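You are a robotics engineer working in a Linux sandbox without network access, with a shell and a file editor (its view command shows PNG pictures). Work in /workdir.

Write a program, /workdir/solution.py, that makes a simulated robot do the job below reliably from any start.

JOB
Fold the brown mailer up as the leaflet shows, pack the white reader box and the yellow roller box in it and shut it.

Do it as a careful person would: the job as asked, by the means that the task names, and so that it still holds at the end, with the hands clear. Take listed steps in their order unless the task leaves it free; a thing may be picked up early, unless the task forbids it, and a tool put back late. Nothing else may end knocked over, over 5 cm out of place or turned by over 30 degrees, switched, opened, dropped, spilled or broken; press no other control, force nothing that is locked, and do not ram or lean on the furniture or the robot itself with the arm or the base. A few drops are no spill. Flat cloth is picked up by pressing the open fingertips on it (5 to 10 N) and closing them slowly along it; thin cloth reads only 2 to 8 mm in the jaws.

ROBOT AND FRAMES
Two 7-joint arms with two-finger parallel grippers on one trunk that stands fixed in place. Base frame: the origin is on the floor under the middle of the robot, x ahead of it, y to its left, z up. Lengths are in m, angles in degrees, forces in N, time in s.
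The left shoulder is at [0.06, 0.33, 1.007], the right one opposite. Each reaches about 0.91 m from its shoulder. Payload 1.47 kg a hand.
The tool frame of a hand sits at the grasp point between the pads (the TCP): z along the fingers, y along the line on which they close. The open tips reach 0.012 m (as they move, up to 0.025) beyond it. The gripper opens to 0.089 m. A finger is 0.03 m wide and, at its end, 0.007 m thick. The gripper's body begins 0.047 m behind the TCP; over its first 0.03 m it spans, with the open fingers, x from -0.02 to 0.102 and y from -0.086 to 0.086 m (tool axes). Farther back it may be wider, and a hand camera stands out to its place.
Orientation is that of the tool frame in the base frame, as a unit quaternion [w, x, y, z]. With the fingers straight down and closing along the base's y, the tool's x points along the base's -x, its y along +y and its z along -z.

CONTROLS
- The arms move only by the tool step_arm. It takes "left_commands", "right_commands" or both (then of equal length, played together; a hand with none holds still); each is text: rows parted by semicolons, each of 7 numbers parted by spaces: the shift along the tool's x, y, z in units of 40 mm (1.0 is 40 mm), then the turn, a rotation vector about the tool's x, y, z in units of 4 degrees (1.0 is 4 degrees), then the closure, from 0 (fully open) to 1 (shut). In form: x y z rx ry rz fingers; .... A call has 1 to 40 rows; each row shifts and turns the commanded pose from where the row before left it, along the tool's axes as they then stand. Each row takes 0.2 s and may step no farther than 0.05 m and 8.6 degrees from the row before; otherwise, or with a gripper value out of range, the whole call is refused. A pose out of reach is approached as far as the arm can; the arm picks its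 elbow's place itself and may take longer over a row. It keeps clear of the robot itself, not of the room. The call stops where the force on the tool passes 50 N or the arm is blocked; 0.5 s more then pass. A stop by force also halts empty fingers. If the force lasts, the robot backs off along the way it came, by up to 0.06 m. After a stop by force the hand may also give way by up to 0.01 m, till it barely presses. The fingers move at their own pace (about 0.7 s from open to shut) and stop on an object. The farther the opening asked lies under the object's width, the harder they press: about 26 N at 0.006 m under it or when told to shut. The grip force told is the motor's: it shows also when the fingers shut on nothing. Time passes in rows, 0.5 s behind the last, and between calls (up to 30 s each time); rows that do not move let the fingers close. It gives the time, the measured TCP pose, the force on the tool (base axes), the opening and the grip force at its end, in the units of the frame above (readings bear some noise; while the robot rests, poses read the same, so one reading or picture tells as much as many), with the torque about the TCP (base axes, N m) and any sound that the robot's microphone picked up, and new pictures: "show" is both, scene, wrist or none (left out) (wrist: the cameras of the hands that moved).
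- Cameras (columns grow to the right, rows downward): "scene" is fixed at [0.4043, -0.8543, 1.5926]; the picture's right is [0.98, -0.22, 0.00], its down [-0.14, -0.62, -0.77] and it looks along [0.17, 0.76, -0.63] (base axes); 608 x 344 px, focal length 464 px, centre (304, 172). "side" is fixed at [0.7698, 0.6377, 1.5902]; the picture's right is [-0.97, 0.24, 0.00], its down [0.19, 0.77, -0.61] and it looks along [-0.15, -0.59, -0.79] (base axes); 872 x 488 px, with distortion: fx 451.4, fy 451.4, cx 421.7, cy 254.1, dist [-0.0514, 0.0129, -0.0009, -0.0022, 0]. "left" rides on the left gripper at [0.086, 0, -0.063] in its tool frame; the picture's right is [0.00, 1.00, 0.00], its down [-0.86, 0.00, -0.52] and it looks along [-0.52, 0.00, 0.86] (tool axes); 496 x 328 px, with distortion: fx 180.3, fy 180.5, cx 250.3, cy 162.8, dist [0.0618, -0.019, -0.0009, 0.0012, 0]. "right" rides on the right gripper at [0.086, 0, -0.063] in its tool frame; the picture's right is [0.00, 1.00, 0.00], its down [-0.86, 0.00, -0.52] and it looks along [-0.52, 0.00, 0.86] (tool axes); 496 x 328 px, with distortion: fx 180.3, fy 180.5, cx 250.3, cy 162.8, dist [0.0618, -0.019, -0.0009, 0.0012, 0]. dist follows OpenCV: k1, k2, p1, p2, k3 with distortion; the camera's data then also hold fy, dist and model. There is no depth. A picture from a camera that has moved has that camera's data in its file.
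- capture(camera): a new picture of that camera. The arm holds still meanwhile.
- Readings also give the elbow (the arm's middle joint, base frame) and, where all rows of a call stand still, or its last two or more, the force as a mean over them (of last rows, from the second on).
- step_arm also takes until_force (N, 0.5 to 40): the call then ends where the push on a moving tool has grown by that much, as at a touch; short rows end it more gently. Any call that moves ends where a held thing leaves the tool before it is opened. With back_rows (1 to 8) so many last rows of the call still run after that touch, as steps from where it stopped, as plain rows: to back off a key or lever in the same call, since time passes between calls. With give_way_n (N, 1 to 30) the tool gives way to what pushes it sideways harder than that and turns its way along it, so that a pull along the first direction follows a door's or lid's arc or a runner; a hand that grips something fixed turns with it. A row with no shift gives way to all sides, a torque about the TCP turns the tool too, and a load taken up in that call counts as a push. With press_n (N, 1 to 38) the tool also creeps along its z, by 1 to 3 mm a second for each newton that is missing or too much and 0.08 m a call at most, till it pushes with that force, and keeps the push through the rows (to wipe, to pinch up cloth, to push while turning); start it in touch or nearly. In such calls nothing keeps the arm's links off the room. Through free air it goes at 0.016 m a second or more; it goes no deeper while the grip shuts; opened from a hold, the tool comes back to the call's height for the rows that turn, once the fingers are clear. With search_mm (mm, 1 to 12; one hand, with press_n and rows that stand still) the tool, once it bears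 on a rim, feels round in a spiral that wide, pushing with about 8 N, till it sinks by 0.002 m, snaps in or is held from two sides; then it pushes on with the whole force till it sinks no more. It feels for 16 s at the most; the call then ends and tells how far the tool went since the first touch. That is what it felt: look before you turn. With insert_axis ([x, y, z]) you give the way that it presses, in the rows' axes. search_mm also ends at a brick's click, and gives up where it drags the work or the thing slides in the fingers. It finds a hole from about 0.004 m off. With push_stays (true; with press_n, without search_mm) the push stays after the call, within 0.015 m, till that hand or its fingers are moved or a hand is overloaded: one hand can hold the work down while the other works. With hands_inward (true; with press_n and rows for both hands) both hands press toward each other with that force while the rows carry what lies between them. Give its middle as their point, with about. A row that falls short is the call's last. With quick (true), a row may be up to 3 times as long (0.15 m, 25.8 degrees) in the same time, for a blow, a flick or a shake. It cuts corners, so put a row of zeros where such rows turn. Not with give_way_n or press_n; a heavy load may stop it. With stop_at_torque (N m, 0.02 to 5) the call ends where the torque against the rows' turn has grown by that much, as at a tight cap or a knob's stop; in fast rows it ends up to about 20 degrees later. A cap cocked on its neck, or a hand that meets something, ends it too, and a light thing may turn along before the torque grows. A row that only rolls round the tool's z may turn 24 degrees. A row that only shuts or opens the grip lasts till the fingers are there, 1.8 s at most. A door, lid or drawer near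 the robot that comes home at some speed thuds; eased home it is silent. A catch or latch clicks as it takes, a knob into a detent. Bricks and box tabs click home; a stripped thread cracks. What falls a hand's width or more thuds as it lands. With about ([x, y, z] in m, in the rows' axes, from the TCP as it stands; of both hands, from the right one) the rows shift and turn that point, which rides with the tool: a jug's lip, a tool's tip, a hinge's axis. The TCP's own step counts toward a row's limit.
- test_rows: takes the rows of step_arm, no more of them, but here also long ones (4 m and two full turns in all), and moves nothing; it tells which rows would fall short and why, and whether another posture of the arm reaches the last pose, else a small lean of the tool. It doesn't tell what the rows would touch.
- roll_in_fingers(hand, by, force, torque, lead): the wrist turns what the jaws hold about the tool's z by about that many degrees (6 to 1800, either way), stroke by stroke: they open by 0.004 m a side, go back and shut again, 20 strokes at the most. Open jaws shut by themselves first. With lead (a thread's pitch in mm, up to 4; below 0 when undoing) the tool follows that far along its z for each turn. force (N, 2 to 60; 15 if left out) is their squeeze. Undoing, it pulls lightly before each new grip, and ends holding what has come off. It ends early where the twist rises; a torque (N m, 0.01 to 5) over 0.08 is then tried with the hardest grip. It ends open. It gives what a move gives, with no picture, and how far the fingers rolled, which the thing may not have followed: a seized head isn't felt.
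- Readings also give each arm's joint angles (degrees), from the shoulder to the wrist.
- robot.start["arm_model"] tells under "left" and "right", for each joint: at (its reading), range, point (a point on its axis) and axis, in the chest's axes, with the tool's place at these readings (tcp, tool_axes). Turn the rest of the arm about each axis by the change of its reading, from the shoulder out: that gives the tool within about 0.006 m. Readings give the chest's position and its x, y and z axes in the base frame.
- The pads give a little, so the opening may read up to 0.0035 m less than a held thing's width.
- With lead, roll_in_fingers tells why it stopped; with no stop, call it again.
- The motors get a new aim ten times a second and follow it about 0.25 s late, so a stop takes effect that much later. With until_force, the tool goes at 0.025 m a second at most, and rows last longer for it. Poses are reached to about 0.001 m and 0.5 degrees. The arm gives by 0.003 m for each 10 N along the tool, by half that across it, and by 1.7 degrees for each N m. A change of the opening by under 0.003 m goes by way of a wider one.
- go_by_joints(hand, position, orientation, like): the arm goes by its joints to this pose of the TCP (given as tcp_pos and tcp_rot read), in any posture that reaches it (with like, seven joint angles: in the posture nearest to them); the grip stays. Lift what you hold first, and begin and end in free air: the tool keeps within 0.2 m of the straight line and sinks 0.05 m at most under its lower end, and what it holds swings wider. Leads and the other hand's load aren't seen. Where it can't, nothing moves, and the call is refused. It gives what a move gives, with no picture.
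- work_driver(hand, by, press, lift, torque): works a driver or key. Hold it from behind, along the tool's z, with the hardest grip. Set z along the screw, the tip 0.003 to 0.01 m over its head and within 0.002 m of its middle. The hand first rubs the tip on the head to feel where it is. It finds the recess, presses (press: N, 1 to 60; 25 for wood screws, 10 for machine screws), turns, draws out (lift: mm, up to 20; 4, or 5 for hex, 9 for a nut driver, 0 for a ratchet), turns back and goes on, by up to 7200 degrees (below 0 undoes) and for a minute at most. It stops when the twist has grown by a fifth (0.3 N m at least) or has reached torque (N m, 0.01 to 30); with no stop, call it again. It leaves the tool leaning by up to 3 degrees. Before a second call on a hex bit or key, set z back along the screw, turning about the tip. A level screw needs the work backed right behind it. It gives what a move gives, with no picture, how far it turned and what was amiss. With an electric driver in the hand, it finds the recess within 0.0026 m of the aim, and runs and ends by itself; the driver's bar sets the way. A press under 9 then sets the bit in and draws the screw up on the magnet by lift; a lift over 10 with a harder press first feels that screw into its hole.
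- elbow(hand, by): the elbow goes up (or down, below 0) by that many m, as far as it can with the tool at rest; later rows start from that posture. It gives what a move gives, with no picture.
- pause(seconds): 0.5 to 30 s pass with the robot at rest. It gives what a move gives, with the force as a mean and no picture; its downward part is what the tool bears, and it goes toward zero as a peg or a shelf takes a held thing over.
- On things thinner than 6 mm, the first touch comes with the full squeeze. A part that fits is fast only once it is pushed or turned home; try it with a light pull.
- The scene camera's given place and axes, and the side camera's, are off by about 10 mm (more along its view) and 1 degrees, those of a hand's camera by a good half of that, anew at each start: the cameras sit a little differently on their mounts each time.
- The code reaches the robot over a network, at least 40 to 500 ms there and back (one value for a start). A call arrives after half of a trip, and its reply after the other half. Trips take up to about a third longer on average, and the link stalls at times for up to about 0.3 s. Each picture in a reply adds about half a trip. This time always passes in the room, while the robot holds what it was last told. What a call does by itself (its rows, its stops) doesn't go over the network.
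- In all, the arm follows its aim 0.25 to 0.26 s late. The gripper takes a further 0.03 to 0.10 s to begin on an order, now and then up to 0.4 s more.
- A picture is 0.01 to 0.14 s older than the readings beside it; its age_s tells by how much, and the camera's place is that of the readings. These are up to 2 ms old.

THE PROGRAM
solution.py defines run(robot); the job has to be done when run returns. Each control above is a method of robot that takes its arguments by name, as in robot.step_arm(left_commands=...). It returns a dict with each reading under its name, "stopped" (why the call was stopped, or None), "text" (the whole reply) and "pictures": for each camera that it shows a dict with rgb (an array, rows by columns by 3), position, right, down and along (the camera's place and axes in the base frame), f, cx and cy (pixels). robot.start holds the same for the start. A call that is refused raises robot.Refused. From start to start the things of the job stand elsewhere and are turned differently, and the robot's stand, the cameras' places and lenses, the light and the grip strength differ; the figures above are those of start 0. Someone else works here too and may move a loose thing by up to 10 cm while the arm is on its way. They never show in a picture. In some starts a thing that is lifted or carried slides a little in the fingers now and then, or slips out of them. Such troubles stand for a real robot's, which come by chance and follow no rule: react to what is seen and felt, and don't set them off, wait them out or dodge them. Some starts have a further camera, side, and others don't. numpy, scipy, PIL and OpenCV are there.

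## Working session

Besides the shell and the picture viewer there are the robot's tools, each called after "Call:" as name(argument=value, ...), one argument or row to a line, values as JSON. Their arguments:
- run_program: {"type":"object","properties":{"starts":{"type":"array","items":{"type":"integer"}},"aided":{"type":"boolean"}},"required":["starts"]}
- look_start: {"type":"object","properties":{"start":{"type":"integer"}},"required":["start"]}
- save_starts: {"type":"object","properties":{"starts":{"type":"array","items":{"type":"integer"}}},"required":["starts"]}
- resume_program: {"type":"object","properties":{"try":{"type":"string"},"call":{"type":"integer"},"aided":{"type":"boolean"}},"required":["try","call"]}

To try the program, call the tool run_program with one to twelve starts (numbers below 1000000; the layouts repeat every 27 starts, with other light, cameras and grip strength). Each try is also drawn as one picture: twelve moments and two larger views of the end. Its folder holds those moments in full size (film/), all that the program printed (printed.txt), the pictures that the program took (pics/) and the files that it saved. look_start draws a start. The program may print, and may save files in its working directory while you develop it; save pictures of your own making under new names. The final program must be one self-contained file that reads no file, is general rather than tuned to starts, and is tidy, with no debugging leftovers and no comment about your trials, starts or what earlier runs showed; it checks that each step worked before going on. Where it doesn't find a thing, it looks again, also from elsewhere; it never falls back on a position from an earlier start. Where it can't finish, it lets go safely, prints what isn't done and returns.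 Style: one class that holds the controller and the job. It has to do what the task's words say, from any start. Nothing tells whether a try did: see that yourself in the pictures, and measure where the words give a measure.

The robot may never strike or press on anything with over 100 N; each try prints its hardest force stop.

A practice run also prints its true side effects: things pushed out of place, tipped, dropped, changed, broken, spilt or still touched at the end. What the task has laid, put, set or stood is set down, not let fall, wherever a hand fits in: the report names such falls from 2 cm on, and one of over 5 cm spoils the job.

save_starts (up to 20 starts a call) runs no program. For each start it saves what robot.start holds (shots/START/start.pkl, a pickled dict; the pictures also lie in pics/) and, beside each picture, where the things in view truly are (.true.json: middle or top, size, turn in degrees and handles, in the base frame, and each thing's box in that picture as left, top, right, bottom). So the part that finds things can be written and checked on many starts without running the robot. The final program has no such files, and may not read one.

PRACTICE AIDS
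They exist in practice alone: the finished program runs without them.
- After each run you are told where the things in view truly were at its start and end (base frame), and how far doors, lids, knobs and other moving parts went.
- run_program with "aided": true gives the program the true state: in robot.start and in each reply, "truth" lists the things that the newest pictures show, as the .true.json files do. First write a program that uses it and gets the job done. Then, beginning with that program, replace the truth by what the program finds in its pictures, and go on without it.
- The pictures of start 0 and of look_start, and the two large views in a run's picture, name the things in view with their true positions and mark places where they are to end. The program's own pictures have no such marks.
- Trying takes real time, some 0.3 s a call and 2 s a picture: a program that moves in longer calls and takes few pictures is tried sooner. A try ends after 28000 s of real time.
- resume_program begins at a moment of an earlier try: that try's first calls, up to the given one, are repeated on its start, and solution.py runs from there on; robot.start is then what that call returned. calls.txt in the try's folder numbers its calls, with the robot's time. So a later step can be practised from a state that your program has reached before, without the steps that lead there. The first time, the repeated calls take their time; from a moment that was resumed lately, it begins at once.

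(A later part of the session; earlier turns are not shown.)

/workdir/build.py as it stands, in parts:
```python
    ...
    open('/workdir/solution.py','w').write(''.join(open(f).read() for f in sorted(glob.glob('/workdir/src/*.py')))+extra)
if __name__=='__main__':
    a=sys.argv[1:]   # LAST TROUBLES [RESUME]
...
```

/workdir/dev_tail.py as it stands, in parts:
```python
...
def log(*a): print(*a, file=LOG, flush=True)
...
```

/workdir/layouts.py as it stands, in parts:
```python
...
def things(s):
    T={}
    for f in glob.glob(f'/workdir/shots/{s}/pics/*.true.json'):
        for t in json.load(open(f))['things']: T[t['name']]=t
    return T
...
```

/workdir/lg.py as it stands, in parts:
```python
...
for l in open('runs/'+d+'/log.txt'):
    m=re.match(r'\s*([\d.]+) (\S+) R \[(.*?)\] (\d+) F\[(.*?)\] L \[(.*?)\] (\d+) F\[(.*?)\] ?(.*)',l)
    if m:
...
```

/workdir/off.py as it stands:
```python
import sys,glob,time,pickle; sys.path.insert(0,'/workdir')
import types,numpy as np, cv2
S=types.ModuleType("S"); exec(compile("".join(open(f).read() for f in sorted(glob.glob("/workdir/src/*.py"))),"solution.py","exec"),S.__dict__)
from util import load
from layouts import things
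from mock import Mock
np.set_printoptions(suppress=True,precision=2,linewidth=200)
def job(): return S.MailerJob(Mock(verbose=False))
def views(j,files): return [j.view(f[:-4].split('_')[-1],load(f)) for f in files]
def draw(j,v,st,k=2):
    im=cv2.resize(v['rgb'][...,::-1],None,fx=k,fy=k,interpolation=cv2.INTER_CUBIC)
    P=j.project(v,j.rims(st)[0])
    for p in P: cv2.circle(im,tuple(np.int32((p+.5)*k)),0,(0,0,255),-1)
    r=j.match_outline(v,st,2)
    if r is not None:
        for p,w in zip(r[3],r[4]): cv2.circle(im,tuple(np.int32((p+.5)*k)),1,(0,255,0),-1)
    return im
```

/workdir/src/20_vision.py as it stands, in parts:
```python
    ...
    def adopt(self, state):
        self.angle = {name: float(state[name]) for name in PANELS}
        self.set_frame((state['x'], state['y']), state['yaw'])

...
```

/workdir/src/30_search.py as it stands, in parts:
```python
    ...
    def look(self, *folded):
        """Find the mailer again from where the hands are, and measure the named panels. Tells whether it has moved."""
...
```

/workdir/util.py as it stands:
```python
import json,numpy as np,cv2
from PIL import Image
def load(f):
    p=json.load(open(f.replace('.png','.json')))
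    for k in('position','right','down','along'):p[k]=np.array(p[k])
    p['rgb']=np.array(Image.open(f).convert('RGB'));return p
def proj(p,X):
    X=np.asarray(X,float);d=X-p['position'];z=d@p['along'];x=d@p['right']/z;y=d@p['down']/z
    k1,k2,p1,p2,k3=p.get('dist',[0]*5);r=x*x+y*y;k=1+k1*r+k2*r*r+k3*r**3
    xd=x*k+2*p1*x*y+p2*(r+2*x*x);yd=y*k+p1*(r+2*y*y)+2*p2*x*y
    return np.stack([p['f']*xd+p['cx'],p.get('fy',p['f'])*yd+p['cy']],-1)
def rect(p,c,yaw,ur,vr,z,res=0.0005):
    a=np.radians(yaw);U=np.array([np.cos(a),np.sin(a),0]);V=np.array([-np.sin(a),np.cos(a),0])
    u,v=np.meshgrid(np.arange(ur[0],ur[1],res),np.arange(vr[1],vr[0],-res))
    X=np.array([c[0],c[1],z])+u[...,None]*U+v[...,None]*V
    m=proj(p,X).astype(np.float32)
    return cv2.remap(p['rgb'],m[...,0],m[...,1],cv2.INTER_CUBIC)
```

Call:
run_program(
  starts=[25,13,2],
  aided=true,
)

```text
start 25: the program ran to its end; ended at 632 s after 314 calls; force stops 0; side effects: none; picture: runs/047_start25/film.png
truly, at the start (base frame, m): brown mailer middle [0.459, 0.057, 0.741], turned -91.0 degrees; white reader box middle [0.629, -0.264, 0.749], turned 149.0 degrees; brown mailer inside top [0.463, 0.057, 0.743], turned -91.0 degrees; yellow roller box middle [0.692, 0.27, 0.749], turned 108.0 degrees; brown mailer left inner wall middle [0.461, 0.253, 0.741], turned to 0.0 degrees (shut 90.0, open 0.0); brown mailer left wall top middle [0.461, 0.22, 0.741], turned to 0.0 degrees (shut 90.0, open 0.0); brown mailer left outer wall middle [0.461, 0.186, 0.741], turned to -0.0 degrees (shut 90.0, open 0.0); brown mailer left front ear middle [0.375, 0.178, 0.741], turned to -0.0 degrees (shut 90.0, open 0.0); red keypad box middle [0.508, 0.344, 0.749], turned -99.0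 degrees; brown mailer left back ear middle [0.546, 0.176, 0.741], turned to 0.0 degrees (shut 90.0, open 0.0); spare printer module middle [0.607, 0.294, 0.756], turned -68.0 degrees; brown mailer front wall middle [0.373, 0.058, 0.741], turned to 0.0 degrees (shut 90.0, open 0.0); brown mailer right inner wall middle [0.458, -0.139, 0.741], turned to 0.0 degrees (shut 90.0, open 0.0); brown mailer right wall top middle [0.458, -0.106, 0.741], turned to 0.0 degrees (shut 90.0, open 0.0); brown mailer left lid wing middle [0.633, 0.165, 0.741], turned to 0.0 degrees (shut 90.0, open 0.0); brown mailer back wall middle [0.547, 0.056, 0.741], turned to -0.0 degrees (shut 90.0, open 0.0)
truly, at the end (base frame, m): brown mailer middle [0.447, 0.015, 0.741], turned -92.0 degrees; white reader box middle [0.447, -0.013, 0.752], turned 178.0 degrees; brown mailer inside top [0.451, 0.014, 0.743], turned -92.0 degrees; yellow roller box middle [0.449, 0.041, 0.752], turned 178.0 degrees; brown mailer right wall top middle [0.443, -0.081, 0.803], turned to 83.2 degrees (shut 90.0, open 0.0); brown mailer left wall top middle [0.451, 0.11, 0.803], turned to 81.4 degrees (shut 90.0, open 0.0); brown mailer right outer wall middle [0.443, -0.084, 0.772], turned to 89.6 degrees (shut 90.0, open 0.0); brown mailer right lid wing middle [0.444, -0.073, 0.778], turned to 89.0 degrees (shut 90.0, open 0.0); brown mailer right front ear middle [0.411, -0.079, 0.771], turned to 89.5 degrees (shut 90.0, open 0.0); brown mailer right inner wall middle [0.444, -0.077, 0.773], turned to 96.1 degrees (shut 90.0, open 0.0); brown mailer left front ear middle [0.419, 0.111, 0.771], turned to 89.5 degrees (shut 90.0, open 0.0); brown mailer left outer wall middle [0.451, 0.113, 0.772], turned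 to 89.6 degrees (shut 90.0, open 0.0); brown mailer left lid wing middle [0.451, 0.102, 0.778], turned to 89.0 degrees (shut 90.0, open 0.0); brown mailer left inner wall middle [0.451, 0.106, 0.774], turned to 97.8 degrees (shut 90.0, open 0.0); brown mailer right back ear middle [0.474, -0.082, 0.77], turned to 89.5 degrees (shut 90.0, open 0.0); brown mailer left back ear middle [0.482, 0.108, 0.77], turned to 89.5 degrees (shut 90.0, open 0.0)
truly, parts that move: brown mailer left inner wall turns from 90 (shut) to 0 (open) degrees: 0 at the start, 0 to 109.6 on the way, 97.8 at the end; brown mailer left wall top turns from 90 (shut) to 0 (open) degrees: 0 at the start, -0.2 to 99.1 on the way, 81.4 at the end; brown mailer left outer wall turns from 90 (shut) to 0 (open) degrees: -0 at the start, -0.4 to 90.4 on the way, 89.6 at the end; brown mailer left front ear turns from 90 (shut) to 0 (open) degrees: -0 at the start, -14.9 to 146.4 on the way, 89.5 at the end; brown mailer left back ear turns from 90 (shut) to 0 (open) degrees: 0 at the start, -4.7 to 147.8 on the way, 89.5 at the end; brown mailer front wall turns from 90 (shut) to 0 (open) degrees: 0 at the start, 0 to 142.9 on the way, 89.1 at the end; brown mailer right inner wall turns from 90 (shut) to 0 (open) degrees: 0 at the start, 0 to 109.7 on the way, 96.1 at the end; brown mailer right wall top turns from 90 (shut) to 0 (open) degrees: 0 at the start, 0 to 98.9 on the way, 83.2 at the end
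The mailer is folded, packed and shut.

start 13: the program ran to its end; ended at 428 s after 232 calls; force stops 3, the hardest at 50 N; side effects: spares right side is still touched; spares right inner is still touched; sp keypad is still touched; picture: runs/047_start13/film.png
truly, at the start (base frame, m): brown mailer middle [0.469, 0.032, 0.742], turned -121.0 degrees; white reader box middle [0.608, -0.239, 0.749], turned 18.0 degrees; brown mailer inside top [0.473, 0.03, 0.743], turned -121.0 degrees; yellow roller box middle [0.616, 0.311, 0.749], turned 131.0 degrees; cover sheet middle [0.51, 0.57, 0.776], turned 0.0 degrees; sheet rest middle [0.51, 0.57, 0.757], turned 0.0 degrees; short divider middle [0.35, 0.87, 0.756], turned -90.0 degrees; short divider middle [0.38, 0.87, 0.756], turned -90.0 degrees; short divider middle [0.41, 0.87, 0.756], turned -90.0 degrees; divider rack middle [0.395, 0.87, 0.746], turned -90.0 degrees; green display box middle [0.394, -0.383, 0.749], turned -77.0 degrees; blue battery middle [0.538, -0.371, 0.749], turned -103.0 degrees; spare printer module middle [0.503, 0.299, 0.756], turned -77.0 degrees
truly, at the end (base frame, m): brown mailer middle [0.439, -0.05, 0.742], turned -92.0 degrees; white reader box middle [0.608, -0.239, 0.749], turned 18.0 degrees; brown mailer inside top [0.443, -0.05, 0.743], turned -92.0 degrees; yellow roller box middle [0.616, 0.311, 0.749], turned 131.0 degrees; brown mailer right wall top middle [0.435, -0.145, 0.802], turned to 90.9 degrees (shut 90.0, open 0.0); brown mailer right front ear middle [0.404, -0.144, 0.77], turned to 89.5 degrees (shut 90.0, open 0.0); brown mailer right inner wall middle [0.435, -0.142, 0.772], turned to 89.6 degrees (shut 90.0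, open 0.0); brown mailer right outer wall middle [0.435, -0.149, 0.772], turned to 89.8 degrees (shut 90.0, open 0.0); red keypad box middle [0.401, 0.239, 0.749], turned -71.0 degrees; brown mailer right back ear middle [0.467, -0.146, 0.771], turned to 89.5 degrees (shut 90.0, open 0.0); brown mailer left inner wall middle [0.446, 0.139, 0.777], turned to 0.9 degrees (shut 90.0, open 0.0); brown mailer right lid wing middle [0.491, -0.162, 0.858], turned to 0.2 degrees (shut 90.0, open 0.0); brown mailer front wall middle [0.383, -0.048, 0.772], turned to 90.8 degrees (shut 90.0, open 0.0); brown mailer left wall top middle [0.445, 0.108, 0.765], turned to 0.8 degrees (shut 90.0, open 0.0); spare printer module middle [0.503, 0.299, 0.756], turned -77.0 degrees; brown mailer back wall middle [0.495, -0.052, 0.772], turned to 90.0 degrees (shut 90.0, open 0.0)
truly, parts that move: brown mailer right back ear turns from 90 (shut) to 0 (open) degrees: -0 at the start, -4.3 to 148.2 on the way, 89.5 at the end; brown mailer right lid wing turns from 90 (shut) to 0 (open) degrees: -0 at the start, -0 to 0.3 on the way, 0.2 at the end; brown mailer right wall top turns from 90 (shut) to 0 (open) degrees: -0 at the start, -0 to 99.1 on the way, 90.9 at the end; brown mailer right inner wall turns from 90 (shut) to 0 (open) degrees: -0 at the start, -0 to 108.9 on the way, 89.6 at the end; brown mailer right outer wall turns from 90 (shut) to 0 (open) degrees: 0 at the start, 0 to 90.6 on the way, 89.8 at the end; brown mailer back wall turns from 90 (shut) to 0 (open) degrees: 0 at the start, -0.1 to 139.4 on the way, 90 at the end; brown mailer left front ear turns from 90 (shut) to 0 (open) degrees: -0 at the start, -14 to 147.4 on the way, 83.9 at the end; brown mailer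 left outer wall turns from 90 (shut) to 0 (open) degrees: 0 at the start, 0 to 91.8 on the way, 20.8 at the end
Trying to roll in the left wall: the arm was stopped: stopped in row 4 (left hand): the force on the tool passed its limit at 50 N (the readings are from after the stop); the commanded pose is now the measured one
Trying to roll in the left wall: the arm was stopped: stopped in row 4 (left hand): the force on the tool passed its limit at 50 N (the readings are from after the stop); the commanded pose is now the measured one
Trying to roll in the left wall: the arm was stopped: stopped in row 4 (left hand): the force on the tool passed its limit at 50 N (the readings are from after the stop); the commanded pose is now the measured one
quit at 428.1

start 2: the program ran to its end; ended at 591 s after 327 calls; force stops 0; side effects: none; picture: runs/047_start2/film.png
truly, at the start (base frame, m): brown mailer middle [0.509, -0.014, 0.741], turned -93.0 degrees; white reader box middle [0.779, -0.224, 0.749], turned 12.0 degrees; brown mailer inside top [0.513, -0.014, 0.743], turned -93.0 degrees; yellow roller box middle [0.747, 0.332, 0.749], turned -137.0 degrees; cover sheet middle [0.61, 0.62, 0.776], turned 0.0 degrees; sheet rest middle [0.61, 0.62, 0.757], turned 0.0 degrees; short divider middle [0.45, 0.92, 0.756], turned -90.0 degrees; green display box middle [0.485, -0.333, 0.749], turned -99.0 degrees; red keypad box middle [0.47, 0.306, 0.749], turned -119.0 degrees; short divider middle [0.48, 0.92, 0.756], turned -90.0 degrees
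truly, at the end (base frame, m): brown mailer middle [0.49, -0.017, 0.741], turned -96.0 degrees; white reader box middle [0.489, -0.045, 0.752], turned -7.0 degrees; brown mailer inside top [0.494, -0.018, 0.743], turned -96.0 degrees; yellow roller box middle [0.498, 0.009, 0.752], turned 174.0 degrees; brown mailer right wall top middle [0.48, -0.112, 0.803], turned to 83.7 degrees (shut 90.0, open 0.0); brown mailer left wall top middle [0.501, 0.077, 0.802], turned to 92.8 degrees (shut 90.0, open 0.0); brown mailer right outer wall middle [0.48, -0.115, 0.772], turned to 89.6 degrees (shut 90.0, open 0.0); brown mailer right lid wing middle [0.481, -0.104, 0.778], turned to 89.0 degrees (shut 90.0, open 0.0); brown mailer right inner wall middle [0.48, -0.108, 0.773], turned to 95.6 degrees (shut 90.0, open 0.0); brown mailer right front ear middle [0.448, -0.108, 0.771], turned to 89.5 degrees (shut 90.0, open 0.0); brown mailer left front ear middle [0.469, 0.081, 0.771], turned to 89.5 degrees (shut 90.0, open 0.0); brown mailer left outer wall middle [0.501, 0.081, 0.772], turned to 89.6 degrees (shut 90.0, open 0.0); brown mailer left lid wing middle [0.5, 0.069, 0.778], turned to 89.0 degrees (shut 90.0, open 0.0); brown mailer left inner wall middle [0.5, 0.074, 0.772], turned to 86.5 degrees (shut 90.0, open 0.0); green display box middle [0.485, -0.333, 0.749], turned -99.0 degrees; red keypad box middle [0.47, 0.306, 0.749], turned -119.0 degrees
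truly, parts that move: brown mailer right wall top turns from 90 (shut) to 0 (open) degrees: 0 at the start, 0 to 98.9 on the way, 83.7 at the end; brown mailer right outer wall turns from 90 (shut) to 0 (open) degrees: -0 at the start, -0 to 90.8 on the way, 89.6 at the end; brown mailer right inner wall turns from 90 (shut) to 0 (open) degrees: 0 at the start, 0 to 109.7 on the way, 95.6 at the end; brown mailer right front ear turns from 90 (shut) to 0 (open) degrees: -0 at the start, -16.2 to 146.4 on the way, 89.5 at the end; brown mailer right back ear turns from 90 (shut) to 0 (open) degrees: 0 at the start, -4.8 to 147.5 on the way, 89.5 at the end; brown mailer front wall turns from 90 (shut) to 0 (open) degrees: 0 at the start, 0 to 143.5 on the way, 89.1 at the end; brown mailer back wall turns from 90 (shut) to 0 (open) degrees: -0 at the start, -0 to 139.7 on the way, 91.2 at the end; brown mailer right lid wing turns from 90 (shut) to 0 (open) degrees: 0 at the start, -14.1 to 156.8 on the way, 89 at the end
Trying to pack the white reader box: the white reader box has slipped from the fingers
The mailer is folded, packed and shut.
```

```bash
cd /workdir; cp -r src /tmp/src_047; for s in 25 13 2; do echo "--- $s"; grep -c CHEAT runs/047_start$s/log.txt; python lg.py 047_start$s 0 999 look | grep -v "^ LOOK.*q0.9" | cut -c1-170 | grep -v "STAGE" | head -40; done
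```

```text
--- 25
1
 BOX white reader box {'middle': ([ 630., -266., 749.]), 'yaw': np.float64(148.0), 'size': (56, 40, 18)} [0.629, -0.264, 0.749] 149.0 
 BOX yellow roller box {'middle': ([692., 269., 749.]), 'yaw': np.float64(110.0), 'size': (78, 30, 18)} [0.692, 0.27, 0.749] 108.0 
 ROUTE 345.0 [459.5 56.2 -90.5] [460. 20. -90.] 9 
 LOOK start_back_crease:957 q0.87 err [0.5 0.1] 0.1 at 463 28 -89.9 tilt 0 *bw18/18 
 LOOK fold_back_wall:977 q0.88 err [1.7 0.1] 0.2 at 463 26 -89.8 tilt 0 
 LOOK fold_ears:1019 q0.86 err [1. 0.3] 0.3 at 464 27 -89.7 tilt 0 
 LOOK fold_ears:1019 q0.82 err [-0.8 -0.7] -0.5 at 463 29 -89.5 tilt 0 rfe72/76 
 LOOK square_walls:1087 q0.85 err [3. 1.3] -0.0 at 457 21 -90.0 tilt 0 rfe73/86 rbe80/78 row40/38 lfe79/86 low41/36 
 CHEAT pose 
 LOOK hold_ears:1111 q0.62 err [1. 1.6] 0.7 at 454 19 -89.3 tilt 0 row30/27 lfe86/83 lbe73/77 
 LOOK square_walls:1105 q0.88 err [1.2 0.7] 0.1 at 453 18 -90.9 tilt 0 *fw99/91 *bw89/88 rfe80/84 lwt-3/1 liw-3/1 
 LOOK roll_side:1139 q0.89 err [1.4 0.8] -0.0 at 453 18 -91.0 tilt 0 *row26/ rwt-1/1 riw-1/1 lwt-2/1 liw-2/1 
 !! stopped in row 6 (right hand): the held thing left the tool; the commanded pose is now the measured one 
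 !! heard: click, click 
 LOOK hold_side_wall:881 q0.87 err [1.1 1. ] -0.6 at 452 17 -91.6 tilt 0 riw95/97 lwt-1/1 liw-2/1 
 !! heard: click, click 
 GRASP (1, np.float64(148.0), 12, 0) 
 BOX white reader box {'middle': ([ 632., -266., 749.]), 'yaw': np.float64(150.0), 'size': (56, 40, 18)} [0.629, -0.264, 0.749] 149.0 
 !! stopped in row 1 (right hand): the force on the tool changed by as much as was asked; the commanded pose now lies on the row's line, as far along as the tool got 
 BOX white reader box {'middle': ([454., -10., 749.]), 'yaw': np.float64(-1.0), 'size': (56, 40, 18)} [0.45, -0.009, 0.752] 180.0 
 GRASP (-1, np.float64(110.0), 12, 0) 
 BOX yellow roller box {'middle': ([693., 269., 749.]), 'yaw': np.float64(107.0), 'size': (78, 30, 18)} [0.692, 0.27, 0.749] 108.0 
 !! stopped in row 1 (left hand): the force on the tool changed by as much as was asked; the commanded pose now lies on the row's line, as far along as the tool got 
 BOX yellow roller box {'middle': ([454., 43., 749.]), 'yaw': np.float64(-1.0), 'size': (78, 30, 18)} [0.451, 0.043, 0.752] 179.0 
 LOOK fold_tuck_flap:1356 q0.89 err [0.5 1.1] -0.5 at 452 15 -91.5 tilt 0 bw89/87 *lid-2/0 lwt85/81 liw95/100 
 LOOK fold_wing:1383 q0.89 err [-0.2 1.8] 0.3 at 453 16 -90.7 tilt 0 *lid-2/-1 rlw77/80 rwt85/83 riw95/97 liw95/98 
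 LOOK fold_wing:1391 q0.85 err [-0.5 1.5] 0.3 at 453 17 -90.7 tilt 0 rlw77/80 rwt85/83 *llw78/81 liw95/98 
--- 13
0
 BOX white reader box {'middle': ([ 608., -239., 749.]), 'yaw': np.float64(18.0), 'size': (56, 40, 18)} [0.608, -0.239, 0.749] 18.0 
 BOX yellow roller box {'middle': ([615., 311., 749.]), 'yaw': np.float64(131.0), 'size': (78, 30, 18)} [0.616, 0.311, 0.749] 131.0 
 ROUTE 295.0 [ 468.7 31.2 -120.8] [440. -50. -94.] 23 
 LOOK start_back_crease:957 q0.55 err [ 1.6 -0.5] -0.4 at 443 -44 -93.4 tilt 0 *bw26/18 lfe-0/-4 
 LOOK fold_back_wall:977 q0.83 err [ 0.6 -0.1] -0.1 at 444 -43 -93.1 tilt 0 lfe-1/-4 
 LOOK fold_ears:1026 q0.86 err [ 1.3 -0.2] -0.3 at 443 -43 -93.3 tilt 0 *bw65/64 *rfe77/74 *rbe78/78 
 LOOK fold_ears:1019 q0.83 err [0.1 0.1] 0.4 at 441 -43 -93.6 tilt 0 rfe78/74 
 LOOK fold_ears:1026 q0.87 err [-0.5 -0.1] 0.6 at 441 -43 -93.4 tilt 0 *bw64/64 rfe78/74 *lfe78/78 *lbe78/78 
 LOOK raise_side:1056 q0.88 err [-0.7 -0.1] -0.4 at 441 -42 -93.4 tilt 0 rfe78/74 
 LOOK raise_side:1066 q0.89 err [-0.2 -0. ] 0.2 at 441 -41 -92.8 tilt 1 rfe78/74 *low44/ 
 LOOK raise_side:1056 q0.88 err [1. 0.5] 0.5 at 442 -41 -92.5 tilt 0 rfe77/74 
 LOOK square_walls:1087 q0.87 err [1.1 0.1] 0.3 at 446 -42 -91.7 tilt 0 rfe77/86 lfe78/86 low41/39 
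 LOOK hold_ears:1111 q0.72 err [-2.7 1.4] 0.5 at 441 -42 -91.5 tilt 1 row27/25 lbe78/85 lwt-1/1 
 LOOK square_walls:1105 q0.84 err [0.3 1.2] 0.2 at 439 -46 -92.8 tilt 0 *fw85/91 *bw90/90 rfe80/86 lfe94/91 lbe93/91 low30/15 lwt-1/1 
 !! heard: click, click 
 LOOK roll_side:1139 q0.89 err [-0.3 -0.1] 0.7 at 440 -46 -92.3 tilt 0 rwt85/92 *low21/ 
 !! stopped in row 4 (left hand): the force on the tool passed its limit at 50 N (the readings are from after the stop); the commanded pose is now the measured one 
== TROUBLE RuntimeError('the arm was stopped: stopped in row 4 (left hand): the force on the tool passed its limit at 50 N (the readings are from after the stop); the com
 !! stopped in row 4 (left hand): the force on the tool passed its limit at 50 N (the readings are from after the stop); the commanded pose is now the measured one 
== TROUBLE RuntimeError('the arm was stopped: stopped in row 4 (left hand): the force on the tool passed its limit at 50 N (the readings are from after the stop); the com
 !! stopped in row 4 (left hand): the force on the tool passed its limit at 50 N (the readings are from after the stop); the commanded pose is now the measured one 
== TROUBLE RuntimeError('the arm was stopped: stopped in row 4 (left hand): the force on the tool passed its limit at 50 N (the readings are from after the stop); the com
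--- 2
0
 BOX white reader box {'middle': ([ 778., -223., 749.]), 'yaw': np.float64(10.0), 'size': (56, 40, 18)} [0.779, -0.224, 0.749] 12.0 
 BOX yellow roller box {'middle': ([748., 332., 749.]), 'yaw': np.float64(41.0), 'size': (78, 30, 18)} [0.747, 0.332, 0.749] -137.0 
 ROUTE 395.0 [508.5 -12.7 -92.9] [500. -10. -90.] 7 
 !! stopped in row 1 (left hand): the held thing left the tool; the commanded pose is now the measured one 
 LOOK fold_ears:1019 q0.89 err [-0.6 -1.2] 0.1 at 506 -11 -92.9 tilt 0 rfe78/74 rbe78/74 
 LOOK square_walls:1087 q0.88 err [-0.9 0.1] 0.1 at 503 -14 -92.9 tilt 0 rfe78/86 lfe77/86 low40/34 
 !! heard: click, click 
 !! heard: click, click 
 GRASP (1, np.float64(205.0), 12, 0) 
 BOX white reader box {'middle': ([ 780., -222., 749.]), 'yaw': np.float64(12.0), 'size': (56, 40, 18)} [0.779, -0.224, 0.749] 12.0 
 !! stopped in row 9 (right hand): the held thing left the tool; the commanded pose is now the measured one 
== TROUBLE RuntimeError('the white reader box has slipped from the fingers') 
 BOX white reader box {'middle': ([ 771., -327., 749.]), 'yaw': np.float64(25.0), 'size': (56, 40, 18)} [0.774, -0.326, 0.749] 27.0 
 GRASP (1, np.float64(205.0), 12, 0) 
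 BOX white reader box {'middle': ([ 774., -324., 749.]), 'yaw': np.float64(27.0), 'size': (56, 40, 18)} [0.774, -0.326, 0.749] 27.0 
 !! stopped in row 1 (right hand): the force on the tool changed by as much as was asked; the commanded pose now lies on the row's line, as far along as the tool got 
 BOX white reader box {'middle': ([500., -43., 749.]), 'yaw': np.float64(175.0), 'size': (56, 40, 18)} [0.495, -0.044, 0.752] -5.0 
 GRASP (-1, np.float64(221.0), 12, 0) 
 BOX yellow roller box {'middle': ([747., 332., 749.]), 'yaw': np.float64(42.0), 'size': (78, 30, 18)} [0.747, 0.332, 0.749] -137.0 
 !! stopped in row 1 (left hand): the force on the tool changed by as much as was asked; the commanded pose now lies on the row's line, as far along as the tool got 
 BOX yellow roller box {'middle': ([505., 9., 749.]), 'yaw': np.float64(174.0), 'size': (78, 30, 18)} [0.502, 0.01, 0.752] 176.0 
 LOOK fold_wing:1383 q0.80 err [ 0.1 -0.1] -0.5 at 495 -15 -94.5 tilt 0 *lid-1/-1 liw95/97 
 LOOK fold_wing:1391 q0.81 err [-0.7 -0.4] -0.4 at 495 -14 -94.4 tilt 0 row92/90 *llw78/78 liw95/97 
```

View /workdir/runs/047_start25/film.png

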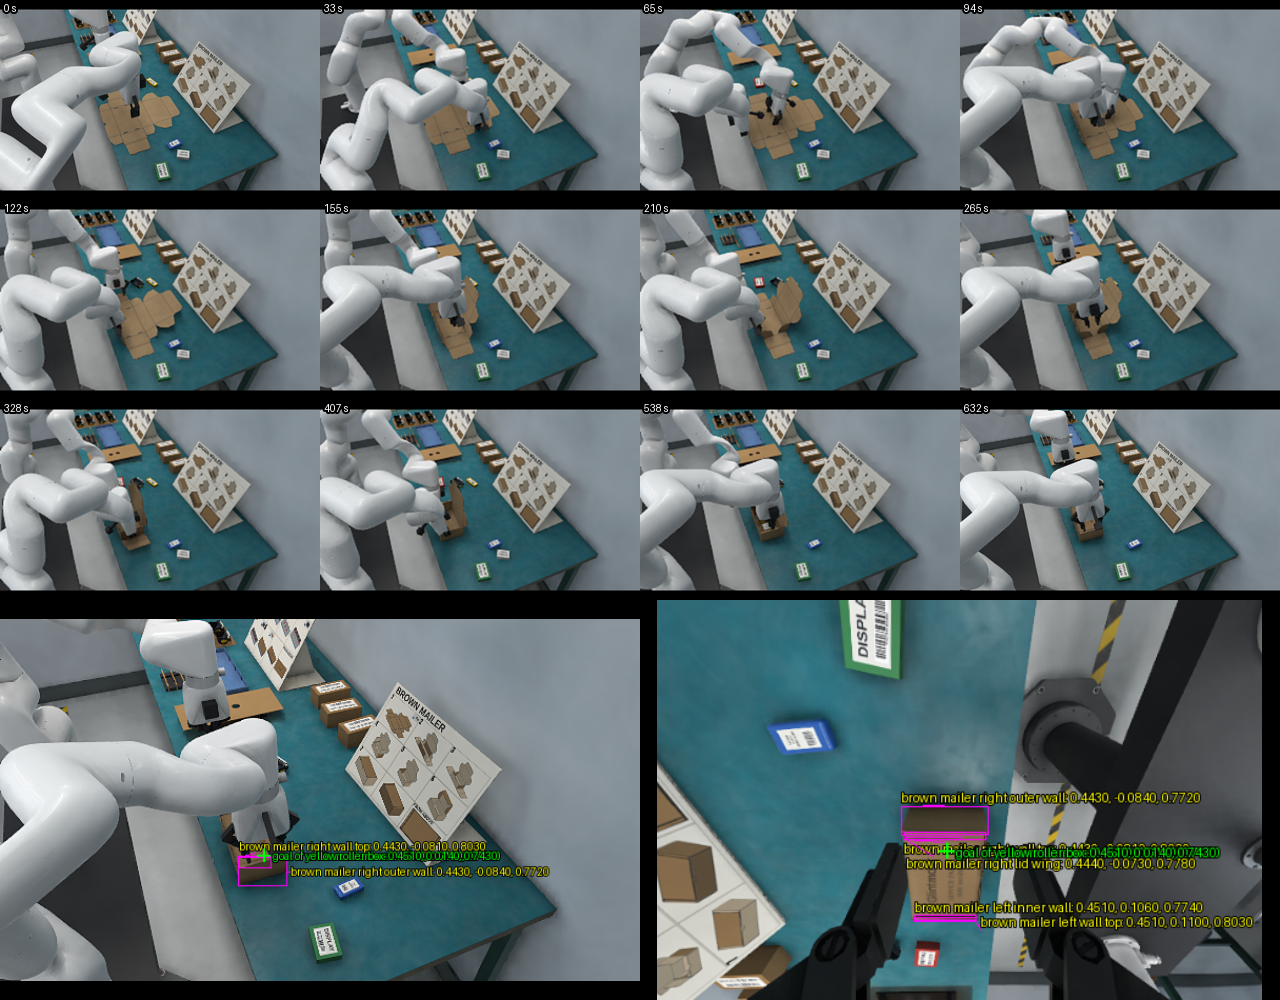

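```bash
cd /workdir; python lg.py 047_start13 368 410 all | cut -c1-200 | head -30; ls runs/047_start13/film; python - <<'EOF'
import sys; sys.path.insert(0,'/workdir')
from layouts import things
print(things(13)['red keypad box'])
EOF
```

```text
369 latch:1172 R(203 -21 211)o0
== STAGE 10 roll in the left wall 368.6 
370 hold_side:880 R(201 -20 210)o0
 LOOK hold_side_wall:881 q0.91 err [0.5 1.1] 0.5 at 440 -47 -92.5 tilt 0 riw95/88 lfe94/91 lbe93/91 
374 hold_side:882 R(95 -21 42)o10 F3,1,1
376 hold_side:886 R(95 -21 40)o10 F5,-0,18
378 leave_ear:1073 L(-101 -4 105)o22 lfe84 lbe82
380 roll_side:1137 L(-199 -38 211)o22
382 roll_side:1137
384 roll_side:1138 L(-251 -29 129)o0
 LOOK roll_side:1139 q0.89 err [-0.3 -0.1] 0.7 at 440 -46 -92.3 tilt 0 rwt85/92 *low21/ 
387 roll_side:1141 R(95 -21 41)o10 L(-251 -29 27)o0
 !! stopped in row 4 (left hand): the force on the tool passed its limit at 50 N (the readings are from after the stop); the commanded pose is now the measured one 
== TROUBLE RuntimeError('the arm was stopped: stopped in row 4 (left hand): the force on the tool passed its limit at 50 N (the readings are from after the stop); the commanded pose is now t
389 release:847 L(-300 -28 97)o0
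391 release:850 L(-198 -39 211)o0
393 release:847 R(97 -50 128)o38
394 release:850 R(200 -22 209)o38 low21
396 hold_side:880
 LOOK hold_side_wall:881 q0.98 err [ 0.2 -0.3] 0.5 at 440 -48 -92.5 tilt 0 lfe94/84 
400 hold_side:882 R(95 -22 41)o10 L(-200 -39 211)o0
402 hold_side:886 R(95 -22 41)o10 F1,-0,19
403 roll_side:1137
404 roll_side:1138 L(-250 -30 130)o0
 LOOK roll_side:1139 q0.91 err [-0.1 0.8] 1.0 at 440 -48 -92.0 tilt 0 *low21/ 
407 roll_side:1141 R(96 -23 41)o10 L(-250 -29 26)o0 F-0,0,3
 !! stopped in row 4 (left hand): the force on the tool passed its limit at 50 N (the readings are from after the stop); the commanded pose is now the measured one 
== TROUBLE RuntimeError('the arm was stopped: stopped in row 4 (left hand): the force on the tool passed its limit at 50 N (the readings are from after the stop); the commanded pose is now t
410 release:847 L(-300 -28 98)o0
00_0s.png
01_35s.png
02_54s.png
03_75s.png
04_97s.png
05_126s.png
06_152s.png
07_198s.png
08_239s.png
09_298s.png
10_352s.png
11_428s.pngTraceback (most recent call last):
  File "<stdin>", line 3, in <module>
KeyError: 'red keypad box'
```

```bash
cd /workdir; head -5 runs/047_start13/calls.txt; grep -n "capture" runs/047_start13/calls.txt | sed -n 20,26p; ls runs/047_start13/look_* | head -12 | tr '\n' ' '; ls runs/047_start13/pics | sed -n 45,56p | tr '\n' ' '; cat runs/047_start13/pics/$(ls runs/047_start13/pics | grep json | sed -n 25p) | head -c 600
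```

```text
1 6.6 s go_by_joints
2 13.3 s go_by_joints
3 13.6 s capture
4 13.9 s capture
5 17.0 s step_arm
51:51 97.7 s capture
56:56 105.7 s capture
57:57 106.1 s capture
65:65 126.6 s capture
66:66 127.1 s capture
72:72 139.1 s capture
73:73 139.5 s capture
runs/047_start13/look_038.1.pkl runs/047_start13/look_050.3.pkl runs/047_start13/look_064.5.pkl runs/047_start13/look_071.2.pkl runs/047_start13/look_084.8.pkl runs/047_start13/look_097.1.pkl runs/047_start13/look_105.5.pkl runs/047_start13/look_126.4.pkl runs/047_start13/look_138.9.pkl runs/047_start13/look_167.6.pkl runs/047_start13/look_171.4.pkl runs/047_start13/look_178.1.pkl 064_right.json 064_right.png 065_left.json 065_left.png 071_right.json 071_right.png 072_left.json 072_left.png 083_right.json 083_right.png 084_left.json 084_left.png {"position": [0.4143, -0.3305, 1.0371], "right": [-1.0, 0.0029, -0.0019], "down": [0.0015, 0.8558, 0.5174], "along": [0.0031, 0.5174, -0.8558], "f": 180.3, "cx": 250.3, "cy": 162.8, "fy": 180.5, "dist": [0.0618, -0.019, -0.0009, 0.0012, 0], "model": "radial", "age_s": 0.045}
```

```bash
cd /workdir; cat > lk.py <<'EOF'
"""offline replay of looks: looks(run) -> list of (clock, where, before, after, T, m, folded, mount, files)"""
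from off import *
import re
def looks(run):
    d='/workdir/runs/'+run
    calls=[(int(l.split()[0]),float(l.split()[1]),l.split()[3]) for l in open(d+'/calls.txt') if l[0].isdigit()]
    W=[l.split()[1] for l in open(d+'/log.txt') if l.startswith('  LOOK')]
    fs=sorted(glob.glob(d+'/look_*.pkl')); out=[]; seen={}
    for f in fs:
        before,after,T,m,fo,mount,clock=pickle.load(open(f,'rb'))
        c=[n for n,t,k in calls if k=='capture' and t>clock+.01][:2]
        files=[g for n in c for g in glob.glob(d+'/pics/%03d_*.png'%(n-1))]
        out.append(dict(clock=clock,before=before,after=after,T=T,m=m,folded=fo,mount=mount,files=files))
    ws=[]; t=0
    for l in open(d+'/log.txt'):
        mm=re.match(r'\s*([\d.]+) ',l)
        if mm: t=float(mm[1])
        if l.startswith('  LOOK'): seen[round(t,1)]=l.split()[1].split(':')[0]
    for o in out: o['where']=seen.get(round(o['clock'],1),'?')
    return out
def replay(L,j=None):
    j=j or job(); j.mount=dict(L['mount']); j.adopt(L['before']); V=views(j,L['files']); j.shots=lambda *a:V
    if not hasattr(j,'of'):
        j.of=j.fit
        def fit(*a,**k): r=j.of(*a,**k); j.q=r[1]; j.last=r[0]; j.doubt=r[2]; return r
        j.fit=fit
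    try: j.look(*L['folded']); ok=True
    except RuntimeError: ok=False
    return j,V,ok
if __name__=='__main__':
    rows=[]
    for a in sys.argv[1:]:
        run,t=a.split('@'); L=min(looks(run),key=lambda l:abs(l['clock']-float(t)))
        j,V,ok=replay(L); print(L['where'],L['clock'],ok,j.q,L['files'][0][-13:],{k:(round(v),round(L['T'].get(k,-99))) for k,v in j.last.items() if k in L['T'] and abs(v-L['T'][k])>2})
        rows.append(np.hstack([draw(j,v,j.last) for v in V]))
    im=np.vstack(rows); cv2.imwrite('v/a.png',cv2.resize(im,None,fx=.75,fy=.75,interpolation=cv2.INTER_AREA))
EOF
grep -n "LOOK" -B1 runs/047_start13/log.txt | grep -B1 "q0.55" | cut -c1-60; grep -n "LOOK" -B1 runs/047_start25/log.txt | grep -B1 "q0.62" | cut -c1-60
```

```text
55- 126.4 start_back_crease:956 R [ 48.2 -60.9  20.8] 3 F[ 1
56:  LOOK start_back_crease:957 q0.55 err [ 1.6 -0.5] -0.4 a
147- 321.3 hold_ears:1110 R [98.4 -4.2 10.2] 3 F[-0.3 -0.2 -
148:  LOOK hold_ears:1111 q0.62 err [1.  1.6] 0.7 at 454 19 
```

```bash
cd /workdir; python lk.py 047_start13@126.4 047_start25@321.3
```

```text
start_back_crease 126.4 True 0.9631901840490797 064_right.png {'front wall': (73, 75), 'back wall': (0, 18), 'left front ear': (-1, -4)}
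hold_ears 321.3 False 0.09615384615384616 165_right.png {'right outer wall': (30, 27), 'left front ear': (86, 83), 'left back ear': (74, 77)}Traceback (most recent call last):
  File "/workdir/lk.py", line 36, in <module>
    im=np.vstack(rows); cv2.imwrite('v/a.png',cv2.resize(im,None,fx=.75,fy=.75,interpolation=cv2.INTER_AREA))
    return _nx.concatenate(arrs, 0, dtype=dtype, casting=casting)
           ~~~~~~~~~~~~~~~^^^^^^^^^^^^^^^^^^^^^^^^^^^^^^^^^^^^^^^
ValueError: all the input array dimensions except for the concatenation axis must match exactly, but along dimension 1, the array at index 0 has size 1984 and the array at index 1 has size 992
```

View /workdir/v/a.png

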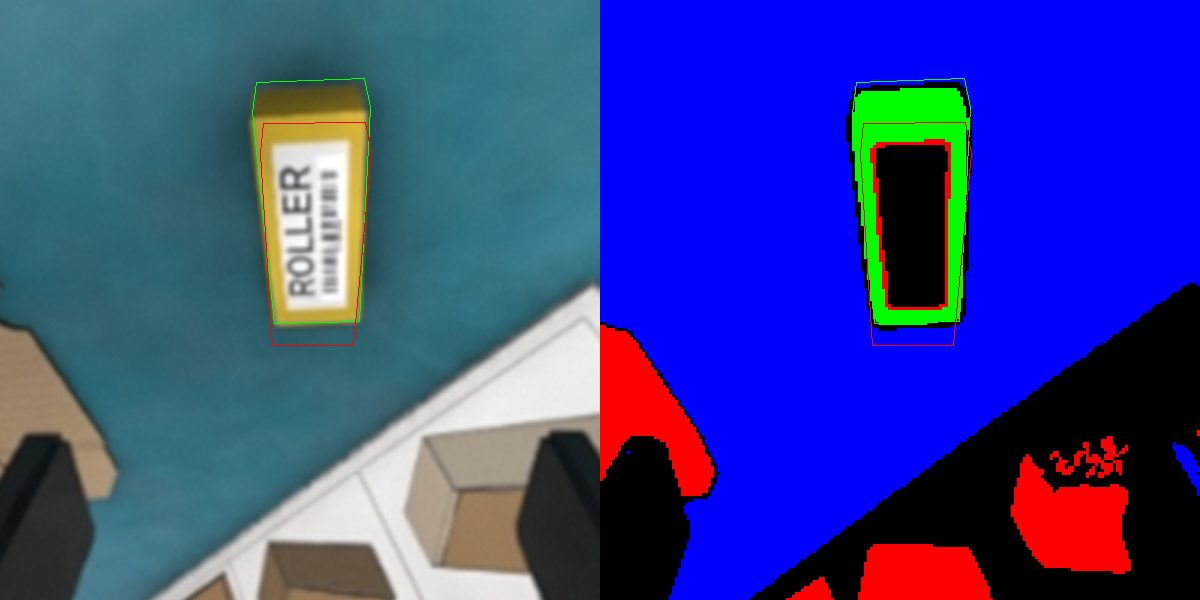

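```bash
cd /workdir; python - <<'EOF'
s=open('lk.py').read()
s=s.replace("""        c=[n for n,t,k in calls if k=='capture' and t>clock+.01][:2]
        files=[g for n in c for g in glob.glob(d+'/pics/%03d_*.png'%(n-1))]
""","""        files=[g for t,g in caps if t>clock+.01][:2]
""").replace("    fs=sorted(","    caps=list(zip([t for n,t,k in calls if k=='capture'],sorted(g for g in glob.glob(d+'/pics/*.png') if '/000_' not in g)))\n    fs=sorted(")
open('lk.py','w').write(s)
EOF
python lk.py 047_start13@126.4 047_start25@321.3
```

```text
start_back_crease 126.4 False 0.5498783454987834 083_right.png {'back wall': (26, 18)}
hold_ears 321.3 True 0.6201550387596899 198_right.png {'right outer wall': (30, 27), 'left front ear': (86, 83), 'left back ear': (73, 77)}
```

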